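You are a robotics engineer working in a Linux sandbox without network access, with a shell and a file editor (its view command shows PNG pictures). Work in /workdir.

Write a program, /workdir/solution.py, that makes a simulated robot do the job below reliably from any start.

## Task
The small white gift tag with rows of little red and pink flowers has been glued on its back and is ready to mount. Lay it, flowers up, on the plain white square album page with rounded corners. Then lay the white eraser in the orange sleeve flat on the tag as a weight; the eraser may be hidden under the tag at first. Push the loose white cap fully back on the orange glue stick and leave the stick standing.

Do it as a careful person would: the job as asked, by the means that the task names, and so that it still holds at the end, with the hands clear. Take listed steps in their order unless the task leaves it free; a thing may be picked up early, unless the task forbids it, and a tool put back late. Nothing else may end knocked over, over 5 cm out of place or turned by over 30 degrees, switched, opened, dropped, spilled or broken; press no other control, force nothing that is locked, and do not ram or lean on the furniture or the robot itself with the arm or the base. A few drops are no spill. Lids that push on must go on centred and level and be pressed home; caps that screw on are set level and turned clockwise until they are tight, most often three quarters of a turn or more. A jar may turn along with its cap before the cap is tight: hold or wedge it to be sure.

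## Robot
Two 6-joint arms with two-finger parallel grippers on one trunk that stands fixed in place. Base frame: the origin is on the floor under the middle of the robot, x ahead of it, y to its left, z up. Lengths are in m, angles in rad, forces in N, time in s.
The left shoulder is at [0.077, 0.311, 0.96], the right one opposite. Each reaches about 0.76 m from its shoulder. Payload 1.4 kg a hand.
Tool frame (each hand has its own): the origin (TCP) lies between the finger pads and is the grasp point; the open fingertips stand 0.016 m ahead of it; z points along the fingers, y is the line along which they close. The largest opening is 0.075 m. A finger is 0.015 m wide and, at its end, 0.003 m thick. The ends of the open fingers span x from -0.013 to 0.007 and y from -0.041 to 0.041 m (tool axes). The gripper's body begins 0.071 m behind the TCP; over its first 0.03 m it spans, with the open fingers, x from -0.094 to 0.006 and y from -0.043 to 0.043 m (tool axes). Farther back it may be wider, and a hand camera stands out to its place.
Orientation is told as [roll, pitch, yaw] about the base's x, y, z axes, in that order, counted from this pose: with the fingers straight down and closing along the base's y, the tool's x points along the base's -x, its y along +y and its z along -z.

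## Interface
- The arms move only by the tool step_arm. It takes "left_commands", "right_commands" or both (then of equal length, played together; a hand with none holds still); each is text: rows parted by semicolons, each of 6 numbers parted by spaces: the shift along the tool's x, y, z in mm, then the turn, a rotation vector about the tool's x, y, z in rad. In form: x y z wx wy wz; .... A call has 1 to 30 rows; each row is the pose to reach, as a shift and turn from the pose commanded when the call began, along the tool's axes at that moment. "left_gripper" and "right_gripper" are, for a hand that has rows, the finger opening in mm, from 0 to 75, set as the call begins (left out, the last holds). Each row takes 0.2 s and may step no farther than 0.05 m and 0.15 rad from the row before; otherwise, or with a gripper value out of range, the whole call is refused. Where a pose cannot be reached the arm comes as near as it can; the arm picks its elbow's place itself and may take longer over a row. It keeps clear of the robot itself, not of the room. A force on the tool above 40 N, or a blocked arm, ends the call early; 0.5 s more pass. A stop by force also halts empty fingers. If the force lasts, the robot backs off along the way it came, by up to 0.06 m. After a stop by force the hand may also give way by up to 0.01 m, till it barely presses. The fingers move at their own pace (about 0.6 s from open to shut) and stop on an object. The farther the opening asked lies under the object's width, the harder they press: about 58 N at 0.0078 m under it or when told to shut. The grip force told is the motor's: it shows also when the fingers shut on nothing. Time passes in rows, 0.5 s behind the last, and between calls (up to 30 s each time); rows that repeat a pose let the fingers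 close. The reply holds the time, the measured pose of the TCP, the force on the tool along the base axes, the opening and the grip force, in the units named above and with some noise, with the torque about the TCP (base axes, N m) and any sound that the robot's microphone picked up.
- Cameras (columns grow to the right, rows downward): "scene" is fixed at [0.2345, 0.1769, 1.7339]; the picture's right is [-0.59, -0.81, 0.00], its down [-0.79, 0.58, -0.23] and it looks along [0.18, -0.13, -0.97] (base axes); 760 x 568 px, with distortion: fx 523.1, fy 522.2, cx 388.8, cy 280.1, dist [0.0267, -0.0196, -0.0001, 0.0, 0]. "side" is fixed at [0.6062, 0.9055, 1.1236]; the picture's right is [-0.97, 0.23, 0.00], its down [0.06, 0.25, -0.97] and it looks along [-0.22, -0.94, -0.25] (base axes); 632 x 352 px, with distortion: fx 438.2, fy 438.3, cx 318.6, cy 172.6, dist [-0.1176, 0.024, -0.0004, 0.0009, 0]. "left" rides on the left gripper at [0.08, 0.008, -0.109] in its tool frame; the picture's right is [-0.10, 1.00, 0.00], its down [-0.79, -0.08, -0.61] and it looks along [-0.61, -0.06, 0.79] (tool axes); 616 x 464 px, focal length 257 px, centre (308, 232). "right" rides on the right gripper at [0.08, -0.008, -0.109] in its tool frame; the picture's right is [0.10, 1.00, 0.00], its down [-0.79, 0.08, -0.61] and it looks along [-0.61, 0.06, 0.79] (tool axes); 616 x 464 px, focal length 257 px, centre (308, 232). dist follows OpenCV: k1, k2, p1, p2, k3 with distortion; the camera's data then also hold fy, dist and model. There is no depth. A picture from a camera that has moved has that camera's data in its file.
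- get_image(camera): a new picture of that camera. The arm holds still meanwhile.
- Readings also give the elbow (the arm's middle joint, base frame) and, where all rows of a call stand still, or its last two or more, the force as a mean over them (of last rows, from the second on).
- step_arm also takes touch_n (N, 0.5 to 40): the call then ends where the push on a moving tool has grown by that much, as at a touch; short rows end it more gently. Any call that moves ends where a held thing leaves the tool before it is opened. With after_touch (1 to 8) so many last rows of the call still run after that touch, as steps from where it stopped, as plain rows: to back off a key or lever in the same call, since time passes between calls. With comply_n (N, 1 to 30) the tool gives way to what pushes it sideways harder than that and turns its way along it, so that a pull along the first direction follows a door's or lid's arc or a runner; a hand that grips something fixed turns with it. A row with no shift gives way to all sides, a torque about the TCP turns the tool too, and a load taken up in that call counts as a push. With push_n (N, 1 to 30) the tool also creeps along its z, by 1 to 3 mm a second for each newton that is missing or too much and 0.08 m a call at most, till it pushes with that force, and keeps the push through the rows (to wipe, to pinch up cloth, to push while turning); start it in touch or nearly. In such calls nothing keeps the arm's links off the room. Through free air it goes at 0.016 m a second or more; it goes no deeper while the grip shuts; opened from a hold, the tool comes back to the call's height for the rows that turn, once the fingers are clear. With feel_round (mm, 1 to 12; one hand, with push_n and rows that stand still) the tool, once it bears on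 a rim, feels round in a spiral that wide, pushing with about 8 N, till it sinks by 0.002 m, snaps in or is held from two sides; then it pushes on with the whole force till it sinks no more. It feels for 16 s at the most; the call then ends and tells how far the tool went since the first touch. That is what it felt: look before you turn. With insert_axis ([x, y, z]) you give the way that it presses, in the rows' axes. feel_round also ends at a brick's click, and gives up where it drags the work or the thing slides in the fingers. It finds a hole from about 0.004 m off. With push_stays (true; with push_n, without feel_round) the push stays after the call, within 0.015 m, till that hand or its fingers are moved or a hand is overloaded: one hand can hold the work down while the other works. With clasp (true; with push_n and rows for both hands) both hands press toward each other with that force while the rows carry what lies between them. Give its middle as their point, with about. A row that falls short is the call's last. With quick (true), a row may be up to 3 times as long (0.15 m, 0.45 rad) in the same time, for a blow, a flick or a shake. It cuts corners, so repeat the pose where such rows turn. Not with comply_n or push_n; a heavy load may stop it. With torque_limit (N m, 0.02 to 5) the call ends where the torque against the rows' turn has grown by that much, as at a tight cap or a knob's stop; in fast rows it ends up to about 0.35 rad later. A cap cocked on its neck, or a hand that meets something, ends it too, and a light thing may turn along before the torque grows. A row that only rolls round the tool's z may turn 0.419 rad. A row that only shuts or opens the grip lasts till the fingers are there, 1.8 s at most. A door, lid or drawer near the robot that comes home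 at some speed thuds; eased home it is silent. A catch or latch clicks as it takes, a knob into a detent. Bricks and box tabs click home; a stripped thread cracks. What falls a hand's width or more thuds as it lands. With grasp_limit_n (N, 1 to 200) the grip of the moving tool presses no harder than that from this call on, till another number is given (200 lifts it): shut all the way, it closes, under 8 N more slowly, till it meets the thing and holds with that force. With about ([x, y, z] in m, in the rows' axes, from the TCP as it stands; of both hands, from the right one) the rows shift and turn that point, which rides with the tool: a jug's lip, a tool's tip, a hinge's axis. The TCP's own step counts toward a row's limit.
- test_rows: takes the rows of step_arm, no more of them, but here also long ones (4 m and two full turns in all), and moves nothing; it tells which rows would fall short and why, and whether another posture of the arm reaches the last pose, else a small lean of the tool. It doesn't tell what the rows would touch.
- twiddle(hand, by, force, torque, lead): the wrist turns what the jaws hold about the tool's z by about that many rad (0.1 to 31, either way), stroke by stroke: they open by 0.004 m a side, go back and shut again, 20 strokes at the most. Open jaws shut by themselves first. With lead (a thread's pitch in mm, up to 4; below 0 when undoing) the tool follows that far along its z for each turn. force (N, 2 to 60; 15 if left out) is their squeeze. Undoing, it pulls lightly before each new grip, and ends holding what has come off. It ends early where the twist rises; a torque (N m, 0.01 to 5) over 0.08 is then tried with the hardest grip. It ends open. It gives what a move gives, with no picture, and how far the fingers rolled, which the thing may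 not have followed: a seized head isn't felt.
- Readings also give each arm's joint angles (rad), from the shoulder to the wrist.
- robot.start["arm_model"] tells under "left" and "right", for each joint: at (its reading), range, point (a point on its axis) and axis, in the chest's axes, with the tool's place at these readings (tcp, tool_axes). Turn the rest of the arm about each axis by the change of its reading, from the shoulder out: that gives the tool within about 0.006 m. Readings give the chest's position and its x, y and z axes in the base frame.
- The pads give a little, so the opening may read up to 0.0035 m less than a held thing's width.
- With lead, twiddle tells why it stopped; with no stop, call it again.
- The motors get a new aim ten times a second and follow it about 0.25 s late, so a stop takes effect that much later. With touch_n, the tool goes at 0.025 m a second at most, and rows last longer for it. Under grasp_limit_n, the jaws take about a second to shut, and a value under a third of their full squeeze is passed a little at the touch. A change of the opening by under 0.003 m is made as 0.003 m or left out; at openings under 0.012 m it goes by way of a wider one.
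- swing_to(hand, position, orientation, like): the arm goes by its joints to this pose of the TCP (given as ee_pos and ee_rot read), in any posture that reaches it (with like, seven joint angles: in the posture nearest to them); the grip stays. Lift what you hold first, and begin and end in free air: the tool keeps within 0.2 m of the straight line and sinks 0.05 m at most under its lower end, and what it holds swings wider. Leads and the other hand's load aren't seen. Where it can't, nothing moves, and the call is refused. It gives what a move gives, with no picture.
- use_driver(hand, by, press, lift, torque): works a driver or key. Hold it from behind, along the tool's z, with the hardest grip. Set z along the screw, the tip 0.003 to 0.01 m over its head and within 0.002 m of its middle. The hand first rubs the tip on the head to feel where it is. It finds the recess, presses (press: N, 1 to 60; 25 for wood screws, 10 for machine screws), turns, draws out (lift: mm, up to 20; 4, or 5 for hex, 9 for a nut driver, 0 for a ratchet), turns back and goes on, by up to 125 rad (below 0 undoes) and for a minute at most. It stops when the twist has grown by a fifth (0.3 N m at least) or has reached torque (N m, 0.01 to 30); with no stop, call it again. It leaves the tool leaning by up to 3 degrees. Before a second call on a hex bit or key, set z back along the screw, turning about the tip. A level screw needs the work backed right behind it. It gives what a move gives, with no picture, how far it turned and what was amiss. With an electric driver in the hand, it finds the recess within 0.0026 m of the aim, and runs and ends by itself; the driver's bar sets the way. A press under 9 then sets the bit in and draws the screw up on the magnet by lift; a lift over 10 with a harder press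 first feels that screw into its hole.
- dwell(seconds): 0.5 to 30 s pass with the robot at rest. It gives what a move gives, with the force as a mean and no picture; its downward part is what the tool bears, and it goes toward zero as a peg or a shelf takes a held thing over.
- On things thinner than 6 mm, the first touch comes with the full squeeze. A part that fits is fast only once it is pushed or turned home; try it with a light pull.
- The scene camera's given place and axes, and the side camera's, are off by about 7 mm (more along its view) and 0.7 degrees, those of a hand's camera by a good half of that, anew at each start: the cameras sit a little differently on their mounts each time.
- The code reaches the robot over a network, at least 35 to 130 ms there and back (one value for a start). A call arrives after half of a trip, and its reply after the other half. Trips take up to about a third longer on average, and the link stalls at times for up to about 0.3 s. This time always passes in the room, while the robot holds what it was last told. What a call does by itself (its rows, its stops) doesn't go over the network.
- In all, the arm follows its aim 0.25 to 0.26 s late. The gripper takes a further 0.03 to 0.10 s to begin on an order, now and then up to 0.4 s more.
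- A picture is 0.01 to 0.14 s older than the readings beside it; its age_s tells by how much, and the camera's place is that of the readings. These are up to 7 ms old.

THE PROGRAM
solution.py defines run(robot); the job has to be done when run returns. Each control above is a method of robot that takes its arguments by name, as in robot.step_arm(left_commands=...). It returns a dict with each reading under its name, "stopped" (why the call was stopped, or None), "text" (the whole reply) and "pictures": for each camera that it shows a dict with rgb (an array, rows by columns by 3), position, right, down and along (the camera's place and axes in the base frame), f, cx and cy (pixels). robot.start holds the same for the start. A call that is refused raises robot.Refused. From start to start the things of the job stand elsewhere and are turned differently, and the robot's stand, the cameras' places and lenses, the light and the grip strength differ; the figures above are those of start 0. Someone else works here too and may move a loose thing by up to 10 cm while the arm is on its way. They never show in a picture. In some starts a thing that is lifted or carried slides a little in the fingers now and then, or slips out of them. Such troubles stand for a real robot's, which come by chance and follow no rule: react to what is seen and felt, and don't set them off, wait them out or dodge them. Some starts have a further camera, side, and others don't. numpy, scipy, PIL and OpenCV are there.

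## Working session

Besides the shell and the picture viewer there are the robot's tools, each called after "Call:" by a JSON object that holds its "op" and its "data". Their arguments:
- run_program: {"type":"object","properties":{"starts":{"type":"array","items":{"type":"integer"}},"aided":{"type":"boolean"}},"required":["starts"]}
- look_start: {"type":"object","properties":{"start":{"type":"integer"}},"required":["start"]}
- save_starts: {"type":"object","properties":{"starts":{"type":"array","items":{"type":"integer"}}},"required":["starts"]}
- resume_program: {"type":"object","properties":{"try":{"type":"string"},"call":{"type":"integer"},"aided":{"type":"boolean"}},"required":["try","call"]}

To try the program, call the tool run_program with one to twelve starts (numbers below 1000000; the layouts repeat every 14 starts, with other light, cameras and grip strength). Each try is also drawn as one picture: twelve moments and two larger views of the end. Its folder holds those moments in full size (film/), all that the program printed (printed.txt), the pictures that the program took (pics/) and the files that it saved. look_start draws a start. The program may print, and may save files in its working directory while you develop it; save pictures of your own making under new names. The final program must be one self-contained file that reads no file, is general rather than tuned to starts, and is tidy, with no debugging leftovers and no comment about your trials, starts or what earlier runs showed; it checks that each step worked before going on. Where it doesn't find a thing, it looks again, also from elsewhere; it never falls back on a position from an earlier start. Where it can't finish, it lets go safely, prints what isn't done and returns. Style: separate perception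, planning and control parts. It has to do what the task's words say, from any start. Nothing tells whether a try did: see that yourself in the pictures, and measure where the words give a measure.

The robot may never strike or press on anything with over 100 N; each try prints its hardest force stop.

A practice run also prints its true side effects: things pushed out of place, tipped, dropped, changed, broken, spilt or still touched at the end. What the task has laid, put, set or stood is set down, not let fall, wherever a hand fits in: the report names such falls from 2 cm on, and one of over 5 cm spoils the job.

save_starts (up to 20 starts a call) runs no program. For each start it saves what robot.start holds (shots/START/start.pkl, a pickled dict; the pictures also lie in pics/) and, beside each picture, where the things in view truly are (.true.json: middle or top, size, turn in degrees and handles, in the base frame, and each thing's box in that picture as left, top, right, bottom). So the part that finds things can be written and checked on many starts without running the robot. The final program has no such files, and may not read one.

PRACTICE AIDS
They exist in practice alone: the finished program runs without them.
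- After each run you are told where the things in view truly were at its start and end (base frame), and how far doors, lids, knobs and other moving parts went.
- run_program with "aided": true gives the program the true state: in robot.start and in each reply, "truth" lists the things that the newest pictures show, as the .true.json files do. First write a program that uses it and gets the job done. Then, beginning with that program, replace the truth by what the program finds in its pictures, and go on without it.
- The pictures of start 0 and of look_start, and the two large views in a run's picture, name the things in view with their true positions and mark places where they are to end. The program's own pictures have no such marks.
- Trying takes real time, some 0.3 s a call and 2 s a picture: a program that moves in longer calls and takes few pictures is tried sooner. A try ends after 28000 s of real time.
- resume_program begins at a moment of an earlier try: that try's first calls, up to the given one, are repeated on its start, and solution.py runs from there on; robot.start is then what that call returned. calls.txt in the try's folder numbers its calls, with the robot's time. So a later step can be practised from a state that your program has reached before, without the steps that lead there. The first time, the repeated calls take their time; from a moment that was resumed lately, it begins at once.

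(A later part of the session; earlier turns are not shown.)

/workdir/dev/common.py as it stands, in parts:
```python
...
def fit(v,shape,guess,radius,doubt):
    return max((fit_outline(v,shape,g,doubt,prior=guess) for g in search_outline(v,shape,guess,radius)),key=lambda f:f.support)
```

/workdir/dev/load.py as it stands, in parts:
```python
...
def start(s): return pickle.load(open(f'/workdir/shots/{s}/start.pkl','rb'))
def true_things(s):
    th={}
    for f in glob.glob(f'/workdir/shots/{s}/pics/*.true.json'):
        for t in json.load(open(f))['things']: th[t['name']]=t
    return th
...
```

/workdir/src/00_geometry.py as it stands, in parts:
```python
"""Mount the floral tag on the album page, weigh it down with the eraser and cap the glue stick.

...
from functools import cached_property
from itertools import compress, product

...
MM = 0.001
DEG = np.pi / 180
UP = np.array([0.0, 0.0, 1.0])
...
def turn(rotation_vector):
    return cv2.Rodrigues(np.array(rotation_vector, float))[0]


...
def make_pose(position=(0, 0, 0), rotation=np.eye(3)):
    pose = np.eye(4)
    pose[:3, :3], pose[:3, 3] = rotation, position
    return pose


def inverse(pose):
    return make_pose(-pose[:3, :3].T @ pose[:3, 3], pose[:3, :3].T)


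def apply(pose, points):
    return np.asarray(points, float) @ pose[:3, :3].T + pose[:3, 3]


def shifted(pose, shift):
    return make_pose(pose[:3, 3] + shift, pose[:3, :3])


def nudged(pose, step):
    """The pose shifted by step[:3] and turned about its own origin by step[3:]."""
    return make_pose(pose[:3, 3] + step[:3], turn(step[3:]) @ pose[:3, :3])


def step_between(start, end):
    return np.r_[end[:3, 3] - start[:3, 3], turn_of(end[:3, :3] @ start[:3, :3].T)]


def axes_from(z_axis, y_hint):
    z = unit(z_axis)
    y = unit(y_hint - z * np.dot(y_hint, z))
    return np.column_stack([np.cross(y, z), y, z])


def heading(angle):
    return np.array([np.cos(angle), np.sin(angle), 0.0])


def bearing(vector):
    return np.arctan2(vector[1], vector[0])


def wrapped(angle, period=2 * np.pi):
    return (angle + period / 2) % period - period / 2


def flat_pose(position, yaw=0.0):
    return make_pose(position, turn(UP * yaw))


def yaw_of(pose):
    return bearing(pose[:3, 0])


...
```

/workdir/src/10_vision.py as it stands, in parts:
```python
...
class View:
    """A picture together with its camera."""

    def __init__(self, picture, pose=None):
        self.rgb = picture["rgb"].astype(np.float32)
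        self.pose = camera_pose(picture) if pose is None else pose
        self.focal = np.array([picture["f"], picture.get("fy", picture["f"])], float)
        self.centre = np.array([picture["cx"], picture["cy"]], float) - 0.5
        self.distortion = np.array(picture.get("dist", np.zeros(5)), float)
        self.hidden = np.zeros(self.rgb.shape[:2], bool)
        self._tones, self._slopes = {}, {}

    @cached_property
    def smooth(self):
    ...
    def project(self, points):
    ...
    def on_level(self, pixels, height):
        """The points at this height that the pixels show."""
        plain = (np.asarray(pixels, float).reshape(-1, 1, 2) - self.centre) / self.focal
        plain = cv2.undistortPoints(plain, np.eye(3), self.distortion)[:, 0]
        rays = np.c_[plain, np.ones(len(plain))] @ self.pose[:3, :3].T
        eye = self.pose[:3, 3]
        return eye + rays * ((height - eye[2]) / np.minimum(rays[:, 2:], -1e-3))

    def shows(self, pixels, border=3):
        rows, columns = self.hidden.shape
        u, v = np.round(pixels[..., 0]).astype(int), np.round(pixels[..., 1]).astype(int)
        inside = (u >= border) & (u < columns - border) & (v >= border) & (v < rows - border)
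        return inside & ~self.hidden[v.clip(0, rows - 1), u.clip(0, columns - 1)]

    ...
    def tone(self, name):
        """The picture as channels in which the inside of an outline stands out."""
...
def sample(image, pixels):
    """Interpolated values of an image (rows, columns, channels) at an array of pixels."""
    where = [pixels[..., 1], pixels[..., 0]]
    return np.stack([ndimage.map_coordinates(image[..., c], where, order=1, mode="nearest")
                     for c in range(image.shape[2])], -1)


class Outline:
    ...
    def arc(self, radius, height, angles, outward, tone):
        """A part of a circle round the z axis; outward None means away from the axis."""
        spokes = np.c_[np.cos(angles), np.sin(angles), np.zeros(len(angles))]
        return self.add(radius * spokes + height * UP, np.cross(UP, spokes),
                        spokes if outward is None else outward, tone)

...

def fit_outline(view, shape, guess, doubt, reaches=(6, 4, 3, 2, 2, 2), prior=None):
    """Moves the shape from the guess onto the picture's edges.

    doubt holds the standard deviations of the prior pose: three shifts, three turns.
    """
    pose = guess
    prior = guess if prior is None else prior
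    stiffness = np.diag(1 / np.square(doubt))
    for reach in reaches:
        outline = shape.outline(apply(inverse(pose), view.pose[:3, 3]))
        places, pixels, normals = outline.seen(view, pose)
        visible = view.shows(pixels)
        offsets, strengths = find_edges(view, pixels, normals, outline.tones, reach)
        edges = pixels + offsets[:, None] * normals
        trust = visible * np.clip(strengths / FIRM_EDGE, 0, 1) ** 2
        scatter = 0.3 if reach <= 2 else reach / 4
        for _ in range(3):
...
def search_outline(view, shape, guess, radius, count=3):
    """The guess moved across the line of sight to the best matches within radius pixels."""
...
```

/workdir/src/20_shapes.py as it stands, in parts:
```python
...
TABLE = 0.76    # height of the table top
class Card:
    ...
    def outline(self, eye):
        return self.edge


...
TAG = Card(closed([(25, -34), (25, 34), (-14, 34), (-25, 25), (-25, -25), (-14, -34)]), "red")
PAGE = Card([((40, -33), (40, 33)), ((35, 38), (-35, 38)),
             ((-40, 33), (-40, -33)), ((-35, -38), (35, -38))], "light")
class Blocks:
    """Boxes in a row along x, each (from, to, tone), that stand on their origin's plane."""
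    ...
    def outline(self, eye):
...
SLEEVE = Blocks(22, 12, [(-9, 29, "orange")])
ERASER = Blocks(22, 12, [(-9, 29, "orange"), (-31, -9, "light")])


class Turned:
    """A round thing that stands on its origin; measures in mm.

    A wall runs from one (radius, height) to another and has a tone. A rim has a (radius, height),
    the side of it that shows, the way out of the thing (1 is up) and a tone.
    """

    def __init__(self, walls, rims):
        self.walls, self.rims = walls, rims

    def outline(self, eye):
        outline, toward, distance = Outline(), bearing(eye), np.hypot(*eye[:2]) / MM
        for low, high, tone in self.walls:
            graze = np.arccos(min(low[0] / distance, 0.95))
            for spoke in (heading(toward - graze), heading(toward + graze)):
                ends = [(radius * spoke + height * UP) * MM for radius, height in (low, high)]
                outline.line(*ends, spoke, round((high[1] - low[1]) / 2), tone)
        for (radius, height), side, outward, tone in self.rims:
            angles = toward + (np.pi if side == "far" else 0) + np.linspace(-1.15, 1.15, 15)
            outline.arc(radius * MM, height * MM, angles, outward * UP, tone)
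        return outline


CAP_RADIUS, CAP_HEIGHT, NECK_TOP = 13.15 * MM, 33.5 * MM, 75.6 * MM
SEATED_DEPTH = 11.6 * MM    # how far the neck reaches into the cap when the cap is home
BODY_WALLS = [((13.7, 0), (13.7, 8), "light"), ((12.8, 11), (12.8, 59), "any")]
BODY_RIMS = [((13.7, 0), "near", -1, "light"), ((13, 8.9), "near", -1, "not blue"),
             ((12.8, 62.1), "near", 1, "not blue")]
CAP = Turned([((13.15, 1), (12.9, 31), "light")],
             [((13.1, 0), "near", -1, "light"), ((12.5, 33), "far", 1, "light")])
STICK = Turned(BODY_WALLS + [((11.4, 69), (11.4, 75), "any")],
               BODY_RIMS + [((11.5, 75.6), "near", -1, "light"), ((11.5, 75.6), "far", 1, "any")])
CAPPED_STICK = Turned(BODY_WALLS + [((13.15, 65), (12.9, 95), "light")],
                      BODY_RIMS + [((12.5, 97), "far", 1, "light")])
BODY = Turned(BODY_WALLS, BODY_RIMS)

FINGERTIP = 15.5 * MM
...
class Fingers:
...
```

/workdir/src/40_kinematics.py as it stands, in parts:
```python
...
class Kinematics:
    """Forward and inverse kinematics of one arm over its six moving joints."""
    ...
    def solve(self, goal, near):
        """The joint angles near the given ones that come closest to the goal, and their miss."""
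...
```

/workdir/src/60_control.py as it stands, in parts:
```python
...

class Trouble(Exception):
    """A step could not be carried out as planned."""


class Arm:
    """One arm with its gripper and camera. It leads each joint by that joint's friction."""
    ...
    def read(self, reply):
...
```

```bash
cd /workdir; python3 - <<'E'
s=open('src/10_vision.py').read()
s=s.replace('''    """A picture together with its camera."""

    def __init__(self, picture, pose=None):
        self.rgb = picture["rgb"].astype(np.float32)
''','''    """A picture together with its camera, whose pose may be tilted by lean_doubt."""

    def __init__(self, picture, pose=None, lean_doubt=0.7 * DEG):
        self.rgb, self.lean_doubt = picture["rgb"].astype(np.float32), lean_doubt
''')
s=s.replace('''def fit_outline(view, shape, guess, doubt, reaches=(6, 4, 3, 2, 2, 2), prior=None):''','''def fit_outline(view, shape, guess, doubt, reaches=(6, 4, 3, 2, 2, 2), prior=None, axes=np.eye(3)):''')
s=s.replace('''    doubt holds the standard deviations of the prior pose: three shifts, three turns.''','''    doubt holds the standard deviations of the prior pose along the axes: three shifts, three turns.''')
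s=s.replace('''    stiffness = np.diag(1 / np.square(doubt))
''','''    both = np.kron(np.eye(2), axes)
    stiffness = both @ np.diag(1 / np.square(doubt)) @ both.T
''')
open('src/10_vision.py','w').write(s)
s=open('src/20_shapes.py').read()
s=s.replace('''    def __init__(self, walls, rims):
        self.walls, self.rims = walls, rims
''','''    def __init__(self, walls, rims, origin=0.0):
        self.walls, self.rims, self.origin = walls, rims, origin
''').replace('''            outline.arc(radius * MM, height * MM, angles, outward * UP, tone)
''','''            outline.arc(radius * MM, height * MM, angles, outward * UP, tone)
        outline.points -= self.origin * UP
''').replace('BODY = Turned(BODY_WALLS, BODY_RIMS)','BODY_FROM_NECK = Turned(BODY_WALLS, BODY_RIMS, origin=NECK_TOP)')
s=s.replace('"""A round thing that stands on its origin; measures in mm.','"""A round thing whose origin lies on its axis, at its foot by default; measures in mm.')
s=s.replace('''ERASER = Blocks(22, 12, [(-9, 29, "orange"), (-31, -9, "light")])
''','''ERASER = Blocks(22, 12, [(-9, 29, "orange"), (-31, -9, "light")])
ERASER_LENGTH = 62 * MM
ERASER_CORNERS = MM * np.array(list(product((-31, 31), (-11, 11), (0, 12))))
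''')
s=s.replace('''BODY_WALLS = ''','''CAP_HULL = np.array([CAP_RADIUS * heading(angle) + height * UP
                     for angle in np.arange(16) * np.pi / 8 for height in (0, CAP_HEIGHT)])
BODY_WALLS = ''',1)
open('src/20_shapes.py','w').write(s)
E
cat > src/30_finding.py <<'E'

# ======================================================================================
# Perception: finding the things
# ======================================================================================

WORK_AREA = np.array([[0.26, -0.52], [0.80, 0.48]])    # what the arms can reach of the table


class TopView:
    """A level plane as a camera shows it, on a grid whose columns run along x and rows along y."""

    def __init__(self, view, height, area=WORK_AREA, step=1.5 * MM):
        self.corner, self.step, self.height = area[0], step, height
        x, y = np.meshgrid(*(np.arange(low, high, step) for low, high in area.T))
        places = np.stack([x, y, np.full_like(x, height)], -1)
        pixels = view.project(places).astype(np.float32)
        self.valid = view.shows(pixels) & (apply(inverse(view.pose), places)[..., 2] > 0.03)
        self.rgb = cv2.remap(view.smooth, pixels[..., 0], pixels[..., 1], cv2.INTER_LINEAR)

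    def patches(self, mask, gap=3):
        """Pose and size of the smallest rectangle round each patch; x is its short way."""
        disc = cv2.getStructuringElement(cv2.MORPH_ELLIPSE, (gap, gap))
        mask = cv2.morphologyEx(np.uint8(mask & self.valid), cv2.MORPH_CLOSE, disc)
        found = []
        for contour in cv2.findContours(mask, cv2.RETR_EXTERNAL, cv2.CHAIN_APPROX_SIMPLE)[0]:
            middle, size, angle = cv2.minAreaRect(contour)
            pose = flat_pose([*(self.corner + np.array(middle) * self.step), self.height],
                             (angle + 90 * (size[0] > size[1])) * DEG)
            found.append((pose, (np.sort(size) + 1) * self.step))
        return found


class Patches:
    """The white and the orange patches on the table, as first hints of where things are."""

    def __init__(self, view):
        top = TopView(view, TABLE)
        self.table = np.median(top.rgb[top.valid], axis=0) + 1 if top.valid.any() else np.ones(3)
        shade = top.rgb / self.table
        self.white = top.patches(shade[..., 2] > 1.3)
        self.orange = top.patches(is_orange(shade) & (shade[..., 0] > 0.8))


def is_orange(shade):
    """Shades are colours divided by the table's colour."""
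    return shade[..., 0] > 1.55 * shade[..., 2]


def is_white(shade):
    return (shade[..., 2] > 1.1) & ~is_orange(shade)


def redness(rgb):
    return (rgb[..., 0] - rgb[..., 1]) / (rgb[..., 0] + rgb[..., 1] + 1)


def grid(xs, ys, height=0.0):
    """Points over a level rectangle, from measures in mm."""
    return MM * np.array([[x, y, height] for x in np.arange(*xs, 1.5) for y in np.arange(*ys, 1.5)])


class Kind:
    """How one of the job's things is recognised.

    Its origin rests at the given height. A fit counts from the given quality on. Only an outline
    that tells its own tilt well may level a hand's camera.
    """

    def __init__(self, name, shape, height, quality, levels):
        self.name, self.shape, self.height = name, shape, height
        self.quality, self.levels = quality, levels

    def doubt(self, view):
        tilt = view.lean_doubt if self.levels else 0.5 * DEG
        return np.array([0.012, 0.012, 0.012, tilt, tilt, 10 * DEG])

    def grounded(self, view, pose, above=0.0):
        """The thing upright at its height, such that its part this far up shows where pose does."""
        place = view.on_level(view.project(pose[:3, 3]), self.height + above)[0]
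        return flat_pose(place - above * UP, yaw_of(pose))

    def variants(self, pose):
        """The poses that are hard to tell from this one."""
        return [pose]


class CardKind(Kind):
    def __init__(self, name, shape, height, quality, flowered):
        super().__init__(name, shape, height, quality, levels=True)
        self.size, self.flowered = np.sort(np.ptp(shape.corners, axis=0)[:2]), flowered

    def hints(self, view):
        return [self.grounded(view, pose) for pose, size in view.patches.white
                if np.all(np.abs(size / self.size - 1) < 0.3)]

    guesses = hints

    def variants(self, pose):
        return [pose, pose @ flat_pose([0, 0, 0], np.pi if self.flowered else np.pi / 2)]

    def looks_right(self, view, pose):
        colours = view.colours(apply(pose, grid((-20, 20), (-27, 27))))
        if len(colours) < 50 or is_white(colours / view.patches.table).mean() < 0.6:
            return False
        return not self.flowered or np.ptp(np.percentile(redness(colours), [20, 90])) > 0.022


class EraserKind(Kind):
    def __init__(self, shape, height):
        super().__init__("eraser", shape, height, 0.5, levels=False)

    def hints(self, view):
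        return [self.grounded(view, pose, 10 * MM) for pose, size in view.patches.orange
                if 15 * MM < size[0] < 50 * MM and 28 * MM < size[1] < 65 * MM]

    def guesses(self, view):
        return [pose @ flat_pose(-10 * MM * heading(yaw), yaw)
                for pose in self.hints(view) for yaw in np.arange(4) * np.pi / 2]

    def looks_right(self, view, pose):
        sleeve, rubber = (view.colours(apply(pose, grid(xs, (-7, 8), 12))) / view.patches.table
                          for xs in ((-5, 26), (-28, -12)))
        return (min(len(sleeve), len(rubber)) > 10 and is_orange(sleeve).mean() > 0.6
                and is_orange(rubber).mean() < 0.3 and rubber[:, 2].mean() > 2 * sleeve[:, 2].mean())


class RoundKind(Kind):
    """A round thing on its foot, white at the height `white`, with or without the orange body."""

    def __init__(self, name, shape, quality, white, orange):
        super().__init__(name, shape, TABLE, quality, levels=orange)
        self.white, self.orange = white, orange

    def doubt(self, view):
        return np.r_[super().doubt(view)[:5], 1e-3]

    def hints(self, view):
        return [flat_pose(self.grounded(view, pose, self.white)[:3, 3])
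                for pose, size in view.patches.white if 12 * MM < size[0] < 65 * MM and size[1] < 0.16]

    def guesses(self, view):
        for hint in self.hints(view):
            distance = np.linalg.norm(hint[:3, 3] - view.pose[:3, 3])
            yield from search_outline(view, self.shape, hint, int(0.012 * view.focal[0] / distance), 2)

    def looks_right(self, view, pose):
        toward = bearing(apply(inverse(pose), view.pose[:3, 3]))
        heights = range(14, 58, 3) if self.orange else range(4, 32, 2)
        wall = [12.8 * heading(toward + angle) + height * UP
                for angle in np.linspace(-0.9, 0.9, 7) for height in heights]
        shade = view.colours(apply(pose, MM * np.array(wall))) / view.patches.table
        return len(shade) > 10 and (is_orange(shade) if self.orange else is_white(shade)).mean() > 0.4


PAGE_TOP = TABLE + 0.4 * MM
TAG_KIND = CardKind("floral tag", TAG, TABLE + 12.4 * MM, 0.8, flowered=True)
PAGE_KIND = CardKind("album page", PAGE, PAGE_TOP, 0.85, flowered=False)
ERASER_KIND = EraserKind(ERASER, TABLE)
WEIGHT_KIND = EraserKind(SLEEVE, PAGE_TOP + 0.4 * MM)    # on white paper only the sleeve stands out
CAP_KIND = RoundKind("cap", CAP, 0.7, 22 * MM, orange=False)
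STICK_KIND = RoundKind("glue stick", STICK, 0.5, 71 * MM, orange=True)
CAPPED_KIND = RoundKind("capped glue stick", CAPPED_STICK, 0.5, 85 * MM, orange=True)


def sightings(view, kind, guesses, least_visible):
    """The fits from these guesses that look like the thing, the best one first."""
    fits = [fit_outline(view, kind.shape, variant, kind.doubt(view))
            for guess in guesses for variant in kind.variants(guess)]
    say("    fits", kind.name, [(round(f.quality, 2), round(f.visible, 2), int(kind.looks_right(view, f.pose))) for f in sorted(fits, key=lambda f: -f.quality)[:3]])  # DEV
    fits = [fit for fit in fits if fit.quality > kind.quality and fit.visible > least_visible
            and abs(fit.position[2] - kind.height) < 0.035 and kind.looks_right(view, fit.pose)]
    return sorted(fits, key=lambda fit: -fit.quality)


def locate_near(view, kind, expected, radius):
    """The thing's sighting within radius pixels of where it is expected, or None."""
    guesses = [expected] + search_outline(view, kind.shape, expected, radius, 2)
    return next(iter(sightings(view, kind, guesses, 0.3)), None)


def locate(view, kind, expected=None):
    """The thing's sighting, sought round the expected pose and then in the whole picture."""
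    near = expected is not None and locate_near(view, kind, expected, 45)
    return near or next(iter(sightings(view, kind, kind.guesses(view), 0.6)), None)


def locate_flowers(view, page):
    """The pose of the tag that lies on or by the page, told by its flowers, or None."""
    top = TopView(view, page[2, 3], page[:2, 3] + np.array([[-0.075], [0.075]]), 0.7 * MM)
    paper = np.median(view.colours(apply(page, grid((-36, 36), (-34, 34)))), axis=0)
    if not np.isfinite(paper).all():
        return None
    light = ndimage.binary_fill_holes(top.rgb[..., 0] > 0.5 * (paper + view.patches.table)[0])
    petals = ndimage.binary_erosion(light, iterations=2) & (redness(top.rgb) > redness(paper) + 0.035)
    petals = ndimage.binary_opening(petals, np.ones((2, 2)))
    beds = [(pose, size) for pose, size in top.patches(petals, gap=25) if size[0] > 20 * MM]
    say("    flowers", [(size / MM).round() for pose, size in beds])  # DEV
    return next((pose for pose, size in beds if 30 * MM < size[0] < 56 * MM < size[1] < 76 * MM), None)


def locate_held(view, shape, tool, held):
    """The pose in the tool frame of a thing between the pads, which may have slid, or None."""
    expected = tool @ held
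    doubt = [2 * MM, 0.7 * MM, 2 * MM, 0.7 * DEG, 2 * DEG, 0.7 * DEG]
    fits = [fit_outline(view, shape, guess, doubt, (4, 3, 2, 2), expected, tool[:3, :3])
            for guess in [expected] + search_outline(view, shape, expected, 14, 2)]
    best = max(fits, key=lambda fit: fit.quality + 0.05 * (fit is fits[0]))
    say("    held", [round(f.quality, 2) for f in fits], step_between(held, inverse(tool) @ best.pose) * np.repeat([1e3, 57.3], 3))  # DEV
    return inverse(tool) @ best.pose if best.quality > 0.5 else None


def card_shows(view, tool):
    """Whether a card stands out of the shut fingers; the camera sees it edge on, as a light line."""
    line = view.project(apply(tool, MM * np.array([[x, 0, 35] for x in range(12, 32, 2)])))
    across = np.arange(-22, 22.5, 0.5)[:, None, None] * np.array([1.0, 0.0])
    profile = sample(view.tone("red"), line + across)[..., 0].mean(1)
    ridge = profile[14:-14] / np.maximum(profile[:-28], profile[28:])
    say("    ridge %.2f" % ridge.max())  # DEV
    return ridge.max() > 1.15


def locate_neck(view, cap, foot):
    """The stick under the cap that sits on it, as the pose of its neck's top, or None."""
    upright = make_pose(cap[:3, 3], axes_from(cap[:3, 3] - foot, cap[:3, 1]))
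    doubt = [0.7 * MM, 0.7 * MM, 5 * MM, 3 * DEG, 3 * DEG, 1e-3]
    fits = [fit_outline(view, BODY_FROM_NECK, shifted(upright, depth * MM * upright[:3, 2]), doubt)
            for depth in range(-3, 15, 3)]
    best = max(fits, key=lambda fit: fit.quality)
    say("    neck", [round(f.quality, 2) for f in fits])  # DEV
    return best.pose if best.quality > 0.45 else None
E
cat > src/50_planning.py <<'E'

# ======================================================================================
# Planning: hand poses, and the choice between them
# ======================================================================================

SAFE_HEIGHT = TABLE + 0.14    # the tool passes over everything in the work area
TAG_OPENING = 14 * MM
TAG_AHEAD = 42 * MM           # how far the held tag stands out of the fingertips
CAP_OPENING = 46 * MM


class Attitude:
    """How a hand is turned: where its fingers head, how steeply they dip, and its roll."""

    def __init__(self, yaw, dip, roll=0.0):
        self.yaw, self.dip, self.ahead = yaw, dip, heading(yaw)
        along = np.cos(dip) * self.ahead - np.sin(dip) * UP
        self.rotation = turn(along * roll) @ axes_from(along, heading(yaw + np.pi / 2))

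    def at(self, place, ahead, up, point=(0, 0, 0)):
        """The tool pose with its point this many mm ahead of the place and above the table."""
        target = np.r_[place[:2], TABLE] + MM * (ahead * self.ahead + up * UP)
        return make_pose(target - self.rotation @ point, self.rotation)


class Pinch(Attitude):
    """One finger above the other, to hold a card by its faces."""

    def __init__(self, yaw, dip):
        super().__init__(yaw, dip, np.pi / 2)

    def tip_at(self, place, ahead, up, opening=TAG_OPENING):
        """The same for the inner edge of the lower fingertip."""
        return self.at(place, ahead, up, (0, -opening / 2, FINGERTIP))

    def laying(self, page, lift=0.0):
        """The held tag's far edge is this many mm over its place on the page."""
        ahead, up = 21 - TAG_AHEAD / MM * np.cos(self.dip), 1 + TAG_AHEAD / MM * np.sin(self.dip)
        return self.tip_at(page[:3, 3], ahead, up + lift, 0)


def filled(corners):
    """The corners of a convex part and points between them."""
    shares = np.linspace(0, 1, 6)[:, None]
    return np.vstack([first + shares * (second - first) for first, second in combinations(corners, 2)])


HAND_BODY = MM * np.vstack([filled(np.array(list(product(*spans)), float)) for spans in (
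    ((7, -94), (-50, 50), (-68, -120)), ((0, -90), (-40, 40), (-120, -220)),
    ((0, 92), (-18, 18), (-100, -122)))])


def clearance(poses, opening, obstacles):
    """The hand's least distance from standing things, each (foot, height), and from the table."""
    fingers = np.vstack([filled(hull) for hull in Fingers(opening).hulls[:4]])
    body = np.vstack([apply(pose, HAND_BODY) for pose in poses])
    points = np.vstack([body] + [apply(pose, fingers) for pose in poses])
    gaps = [np.maximum(np.hypot(*(points - foot)[:, :2].T) - 14 * MM, points[:, 2] - TABLE - height).min()
            for foot, height in obstacles]
    return min(gaps + [3 * (body[:, 2].min() - TABLE)])


def between(start, end, count):
    return [nudged(start, step_between(start, end) * (k + 1) / count) for k in range(count)]


class Planner:
    """Chooses for one arm the attitudes that it reaches with room to spare, clear of obstacles."""

    def __init__(self, kinematics, obstacles):
        self.kinematics, self.obstacles = kinematics, obstacles

    def outward(self, pose):
        return bearing(pose[:3, 3] - self.kinematics.base)

    def comfort(self, poses, opening, passed=()):
        """1 where all is well with room to spare, below 0 where the poses can't be taken."""
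        margin = min(self.kinematics.posture(pose)[1] for pose in poses)
        return min(1, margin / 0.15, clearance([*poses, *passed], opening, self.obstacles) / 0.02)

    @staticmethod
    def best(options, comfort, what):
        """Of the options, each (drawback, choice), the one with the most comfort for its drawback."""
        top_score, top_choice = -np.inf, None
        for drawback, choice in sorted(options, key=lambda option: option[0]):
            if 1 - drawback <= top_score:
                break
            ease = comfort(choice)
            if ease > 0 and ease - drawback > top_score:
                top_score, top_choice = ease - drawback, choice
        if top_choice is None:
            raise Trouble(f"the arm finds no way to {what}")
        say("  plan", what, "score %.2f" % top_score, [(round(a.yaw / DEG), round(a.dip / DEG)) for a in np.atleast_1d(top_choice)])  # DEV
        return top_choice

    def looking(self, place, height=125):
        """A pose from which the hand's camera sees the place and what lies round it."""
        options = [((66 - dip) / 100 + back / 200, (Attitude(self.outward(place), dip * DEG), back))
                   for dip in (66, 56, 46, 36) for back in (0, 50, 100)]
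        poses = [(drawback, attitude.at(place[:3, 3], -back, height)) for drawback, (attitude, back) in options]
        return min(poses, key=lambda pose: pose[0] - min(1, self.kinematics.posture(pose[1])[1] / 0.1))[1]

    def tag_pick(self, tag):
        """The lower finger goes under a long edge of the tag."""
        options = [((dip - 31) / 30 + abs(skew) / 60, Pinch(yaw_of(tag) + side + skew * DEG, dip * DEG))
                   for side in (0, np.pi) for dip in (31, 35, 40, 45) for skew in (0, -15, 15)]
        return self.best(options, lambda pinch: self.comfort(
            [pinch.tip_at(tag[:3, 3], -36, 4), pinch.tip_at(tag[:3, 3], -15, 45)], TAG_OPENING), "take the tag")

    def tag_lay(self, page, start):
        """The tag is to lie square with the page."""
        yaws = [(yaw_of(page) + side * np.pi / 2 + skew * DEG, abs(skew))
                for side in range(4) for skew in (0, -10, 10, -20, 20, -32, 32, 45)]
        options = [(skew / 70 + (dip - 31) / 60 + abs(wrapped(yaw - self.outward(page))) / 5, Pinch(yaw, dip * DEG))
                   for yaw, skew in yaws for dip in (31, 40, 50) if np.cos(yaw - self.outward(page)) > 0.3]
        return self.best(options, lambda pinch: self.comfort(
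            [pinch.laying(page, 30), pinch.laying(page), pinch.tip_at(page[:3, 3], -45, 10)],
            TAG_OPENING, between(start, pinch.laying(page, 30), 4)), "lay the tag")

    def eraser_move(self, eraser, tag):
        """Attitudes with one dip that take the eraser by its ends and lay it along the tag."""
        def facing(yaw, pose):
            return self.outward(pose) + wrapped(yaw - self.outward(pose), np.pi)

        pick_yaw, lay_yaw = facing(yaw_of(eraser) + np.pi / 2, eraser), facing(yaw_of(tag), tag)
        options = [(abs(dip - 62) / 80 + abs(skew) / 90,
                    (Attitude(pick_yaw, dip * DEG), Attitude(lay_yaw + skew * DEG, dip * DEG)))
                   for dip in (82, 72, 62, 55, 48, 42, 37) for skew in (0, -12, 12, -24, 24, -45, 45)]
        return self.best(options, lambda pair: self.comfort(
            [attitude.at(pose[:3, 3], 0, up) for attitude, pose in zip(pair, (eraser, tag)) for up in (17, 55)],
            75 * MM), "move the eraser")

    def cap_move(self, cap, stick):
        """Attitudes with one dip that take the cap and hold it over the stick."""
        options = [((66 - dip) / 60 + abs(skew) / 150,
                    (Attitude(self.outward(cap) + skew * DEG, dip * DEG), Attitude(self.outward(stick), dip * DEG)))
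                   for dip in (66, 62, 58, 54, 50, 45, 40) for skew in (0, -25, 25, -50, 50, -80, 80)]
        return self.best(options, lambda pair: min(
            self.comfort([pair[0].at(cap[:3, 3], 0, up) for up in (28, 70)], CAP_OPENING),
            self.kinematics.posture(pair[1].at(stick[:3, 3], 0, 136))[1] / 0.12), "move the cap")
E
python3 - <<'E'
s=open('/workdir/src/40_kinematics.py').read()
s+='''
    def posture(self, goal):
        """The usual posture for a pose and its margin, which is negative out of reach."""
        outward = bearing(goal[:3, 3] - self.base)
        roll = np.clip(wrapped(outward + np.pi / 2 - bearing(goal[:3, 1] - goal[2, 1] * goal[:3, 0])), -1.9, 1.9)
        joints, miss = self.solve(goal, [outward, 0.6, 1.5, 0.4, np.pi / 2, roll])
        return joints, self.margin(joints) if miss < 0.5 * MM else -miss
'''
open('/workdir/src/40_kinematics.py','w').write(s)
s=open('/workdir/src/00_geometry.py').read()
s=s.replace('import compress, product','import combinations, compress, product')
s+='''
class Trouble(Exception):
    """A step could not be carried out as planned."""

'''
open('/workdir/src/00_geometry.py','w').write(s)
s=open('/workdir/src/60_control.py').read()
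s=s.replace('''class Trouble(Exception):
    """A step could not be carried out as planned."""


''','')
open('/workdir/src/60_control.py','w').write(s)
E
cat > dev/t15.py <<'E'
from load import *
import time
def say(*a): print(*a[2:],end=' ')
for s in range(14):
    st=start(s); T=true_things(s); KL=Kinematics(st,'left'); KR=Kinematics(st,'right')
    g=lambda n,dy=0:flat_pose([*T[n]['centre'][:2],TABLE],(T[n]['yaw']+dy)*DEG)
    tag,page,cap,stick=g('floral tag',90),g('album page'),g('glue stick cap'),g('glue stick')
    PL=Planner(KL,[(cap[:3,3],.034),(stick[:3,3],.076)]); PR=Planner(KR,[(stick[:3,3],.076)]); t0=time.time()
    print(s,end=' ')
    try:
        p=PL.tag_pick(tag); l=PL.tag_lay(page,p.tip_at(tag[:3,3],-15,45)); PL.eraser_move(tag@flat_pose([0,0,0],np.pi/2),flat_pose(page[:3,3],l.yaw)); PR.cap_move(cap,stick)
    except Trouble as e: print(e)
    print('page yaw',round(wrapped(yaw_of(page),np.pi/2)/DEG),'%.1f'%(time.time()-t0))
E
python3 dev/t15.py
```

```text
0 page yaw 6 0.3
1 page yaw -2 0.4
2 page yaw 44 0.5
3 page yaw -44 0.5
4 page yaw 10 1.0
5 page yaw -45 0.5
6 page yaw 34 0.8
7 page yaw 34 0.4
8 page yaw 28 0.4
9 page yaw -23 0.7
10 page yaw 0 0.4
11 page yaw 5 0.4
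12 page yaw 30 1.5
13 page yaw 21 0.3
```

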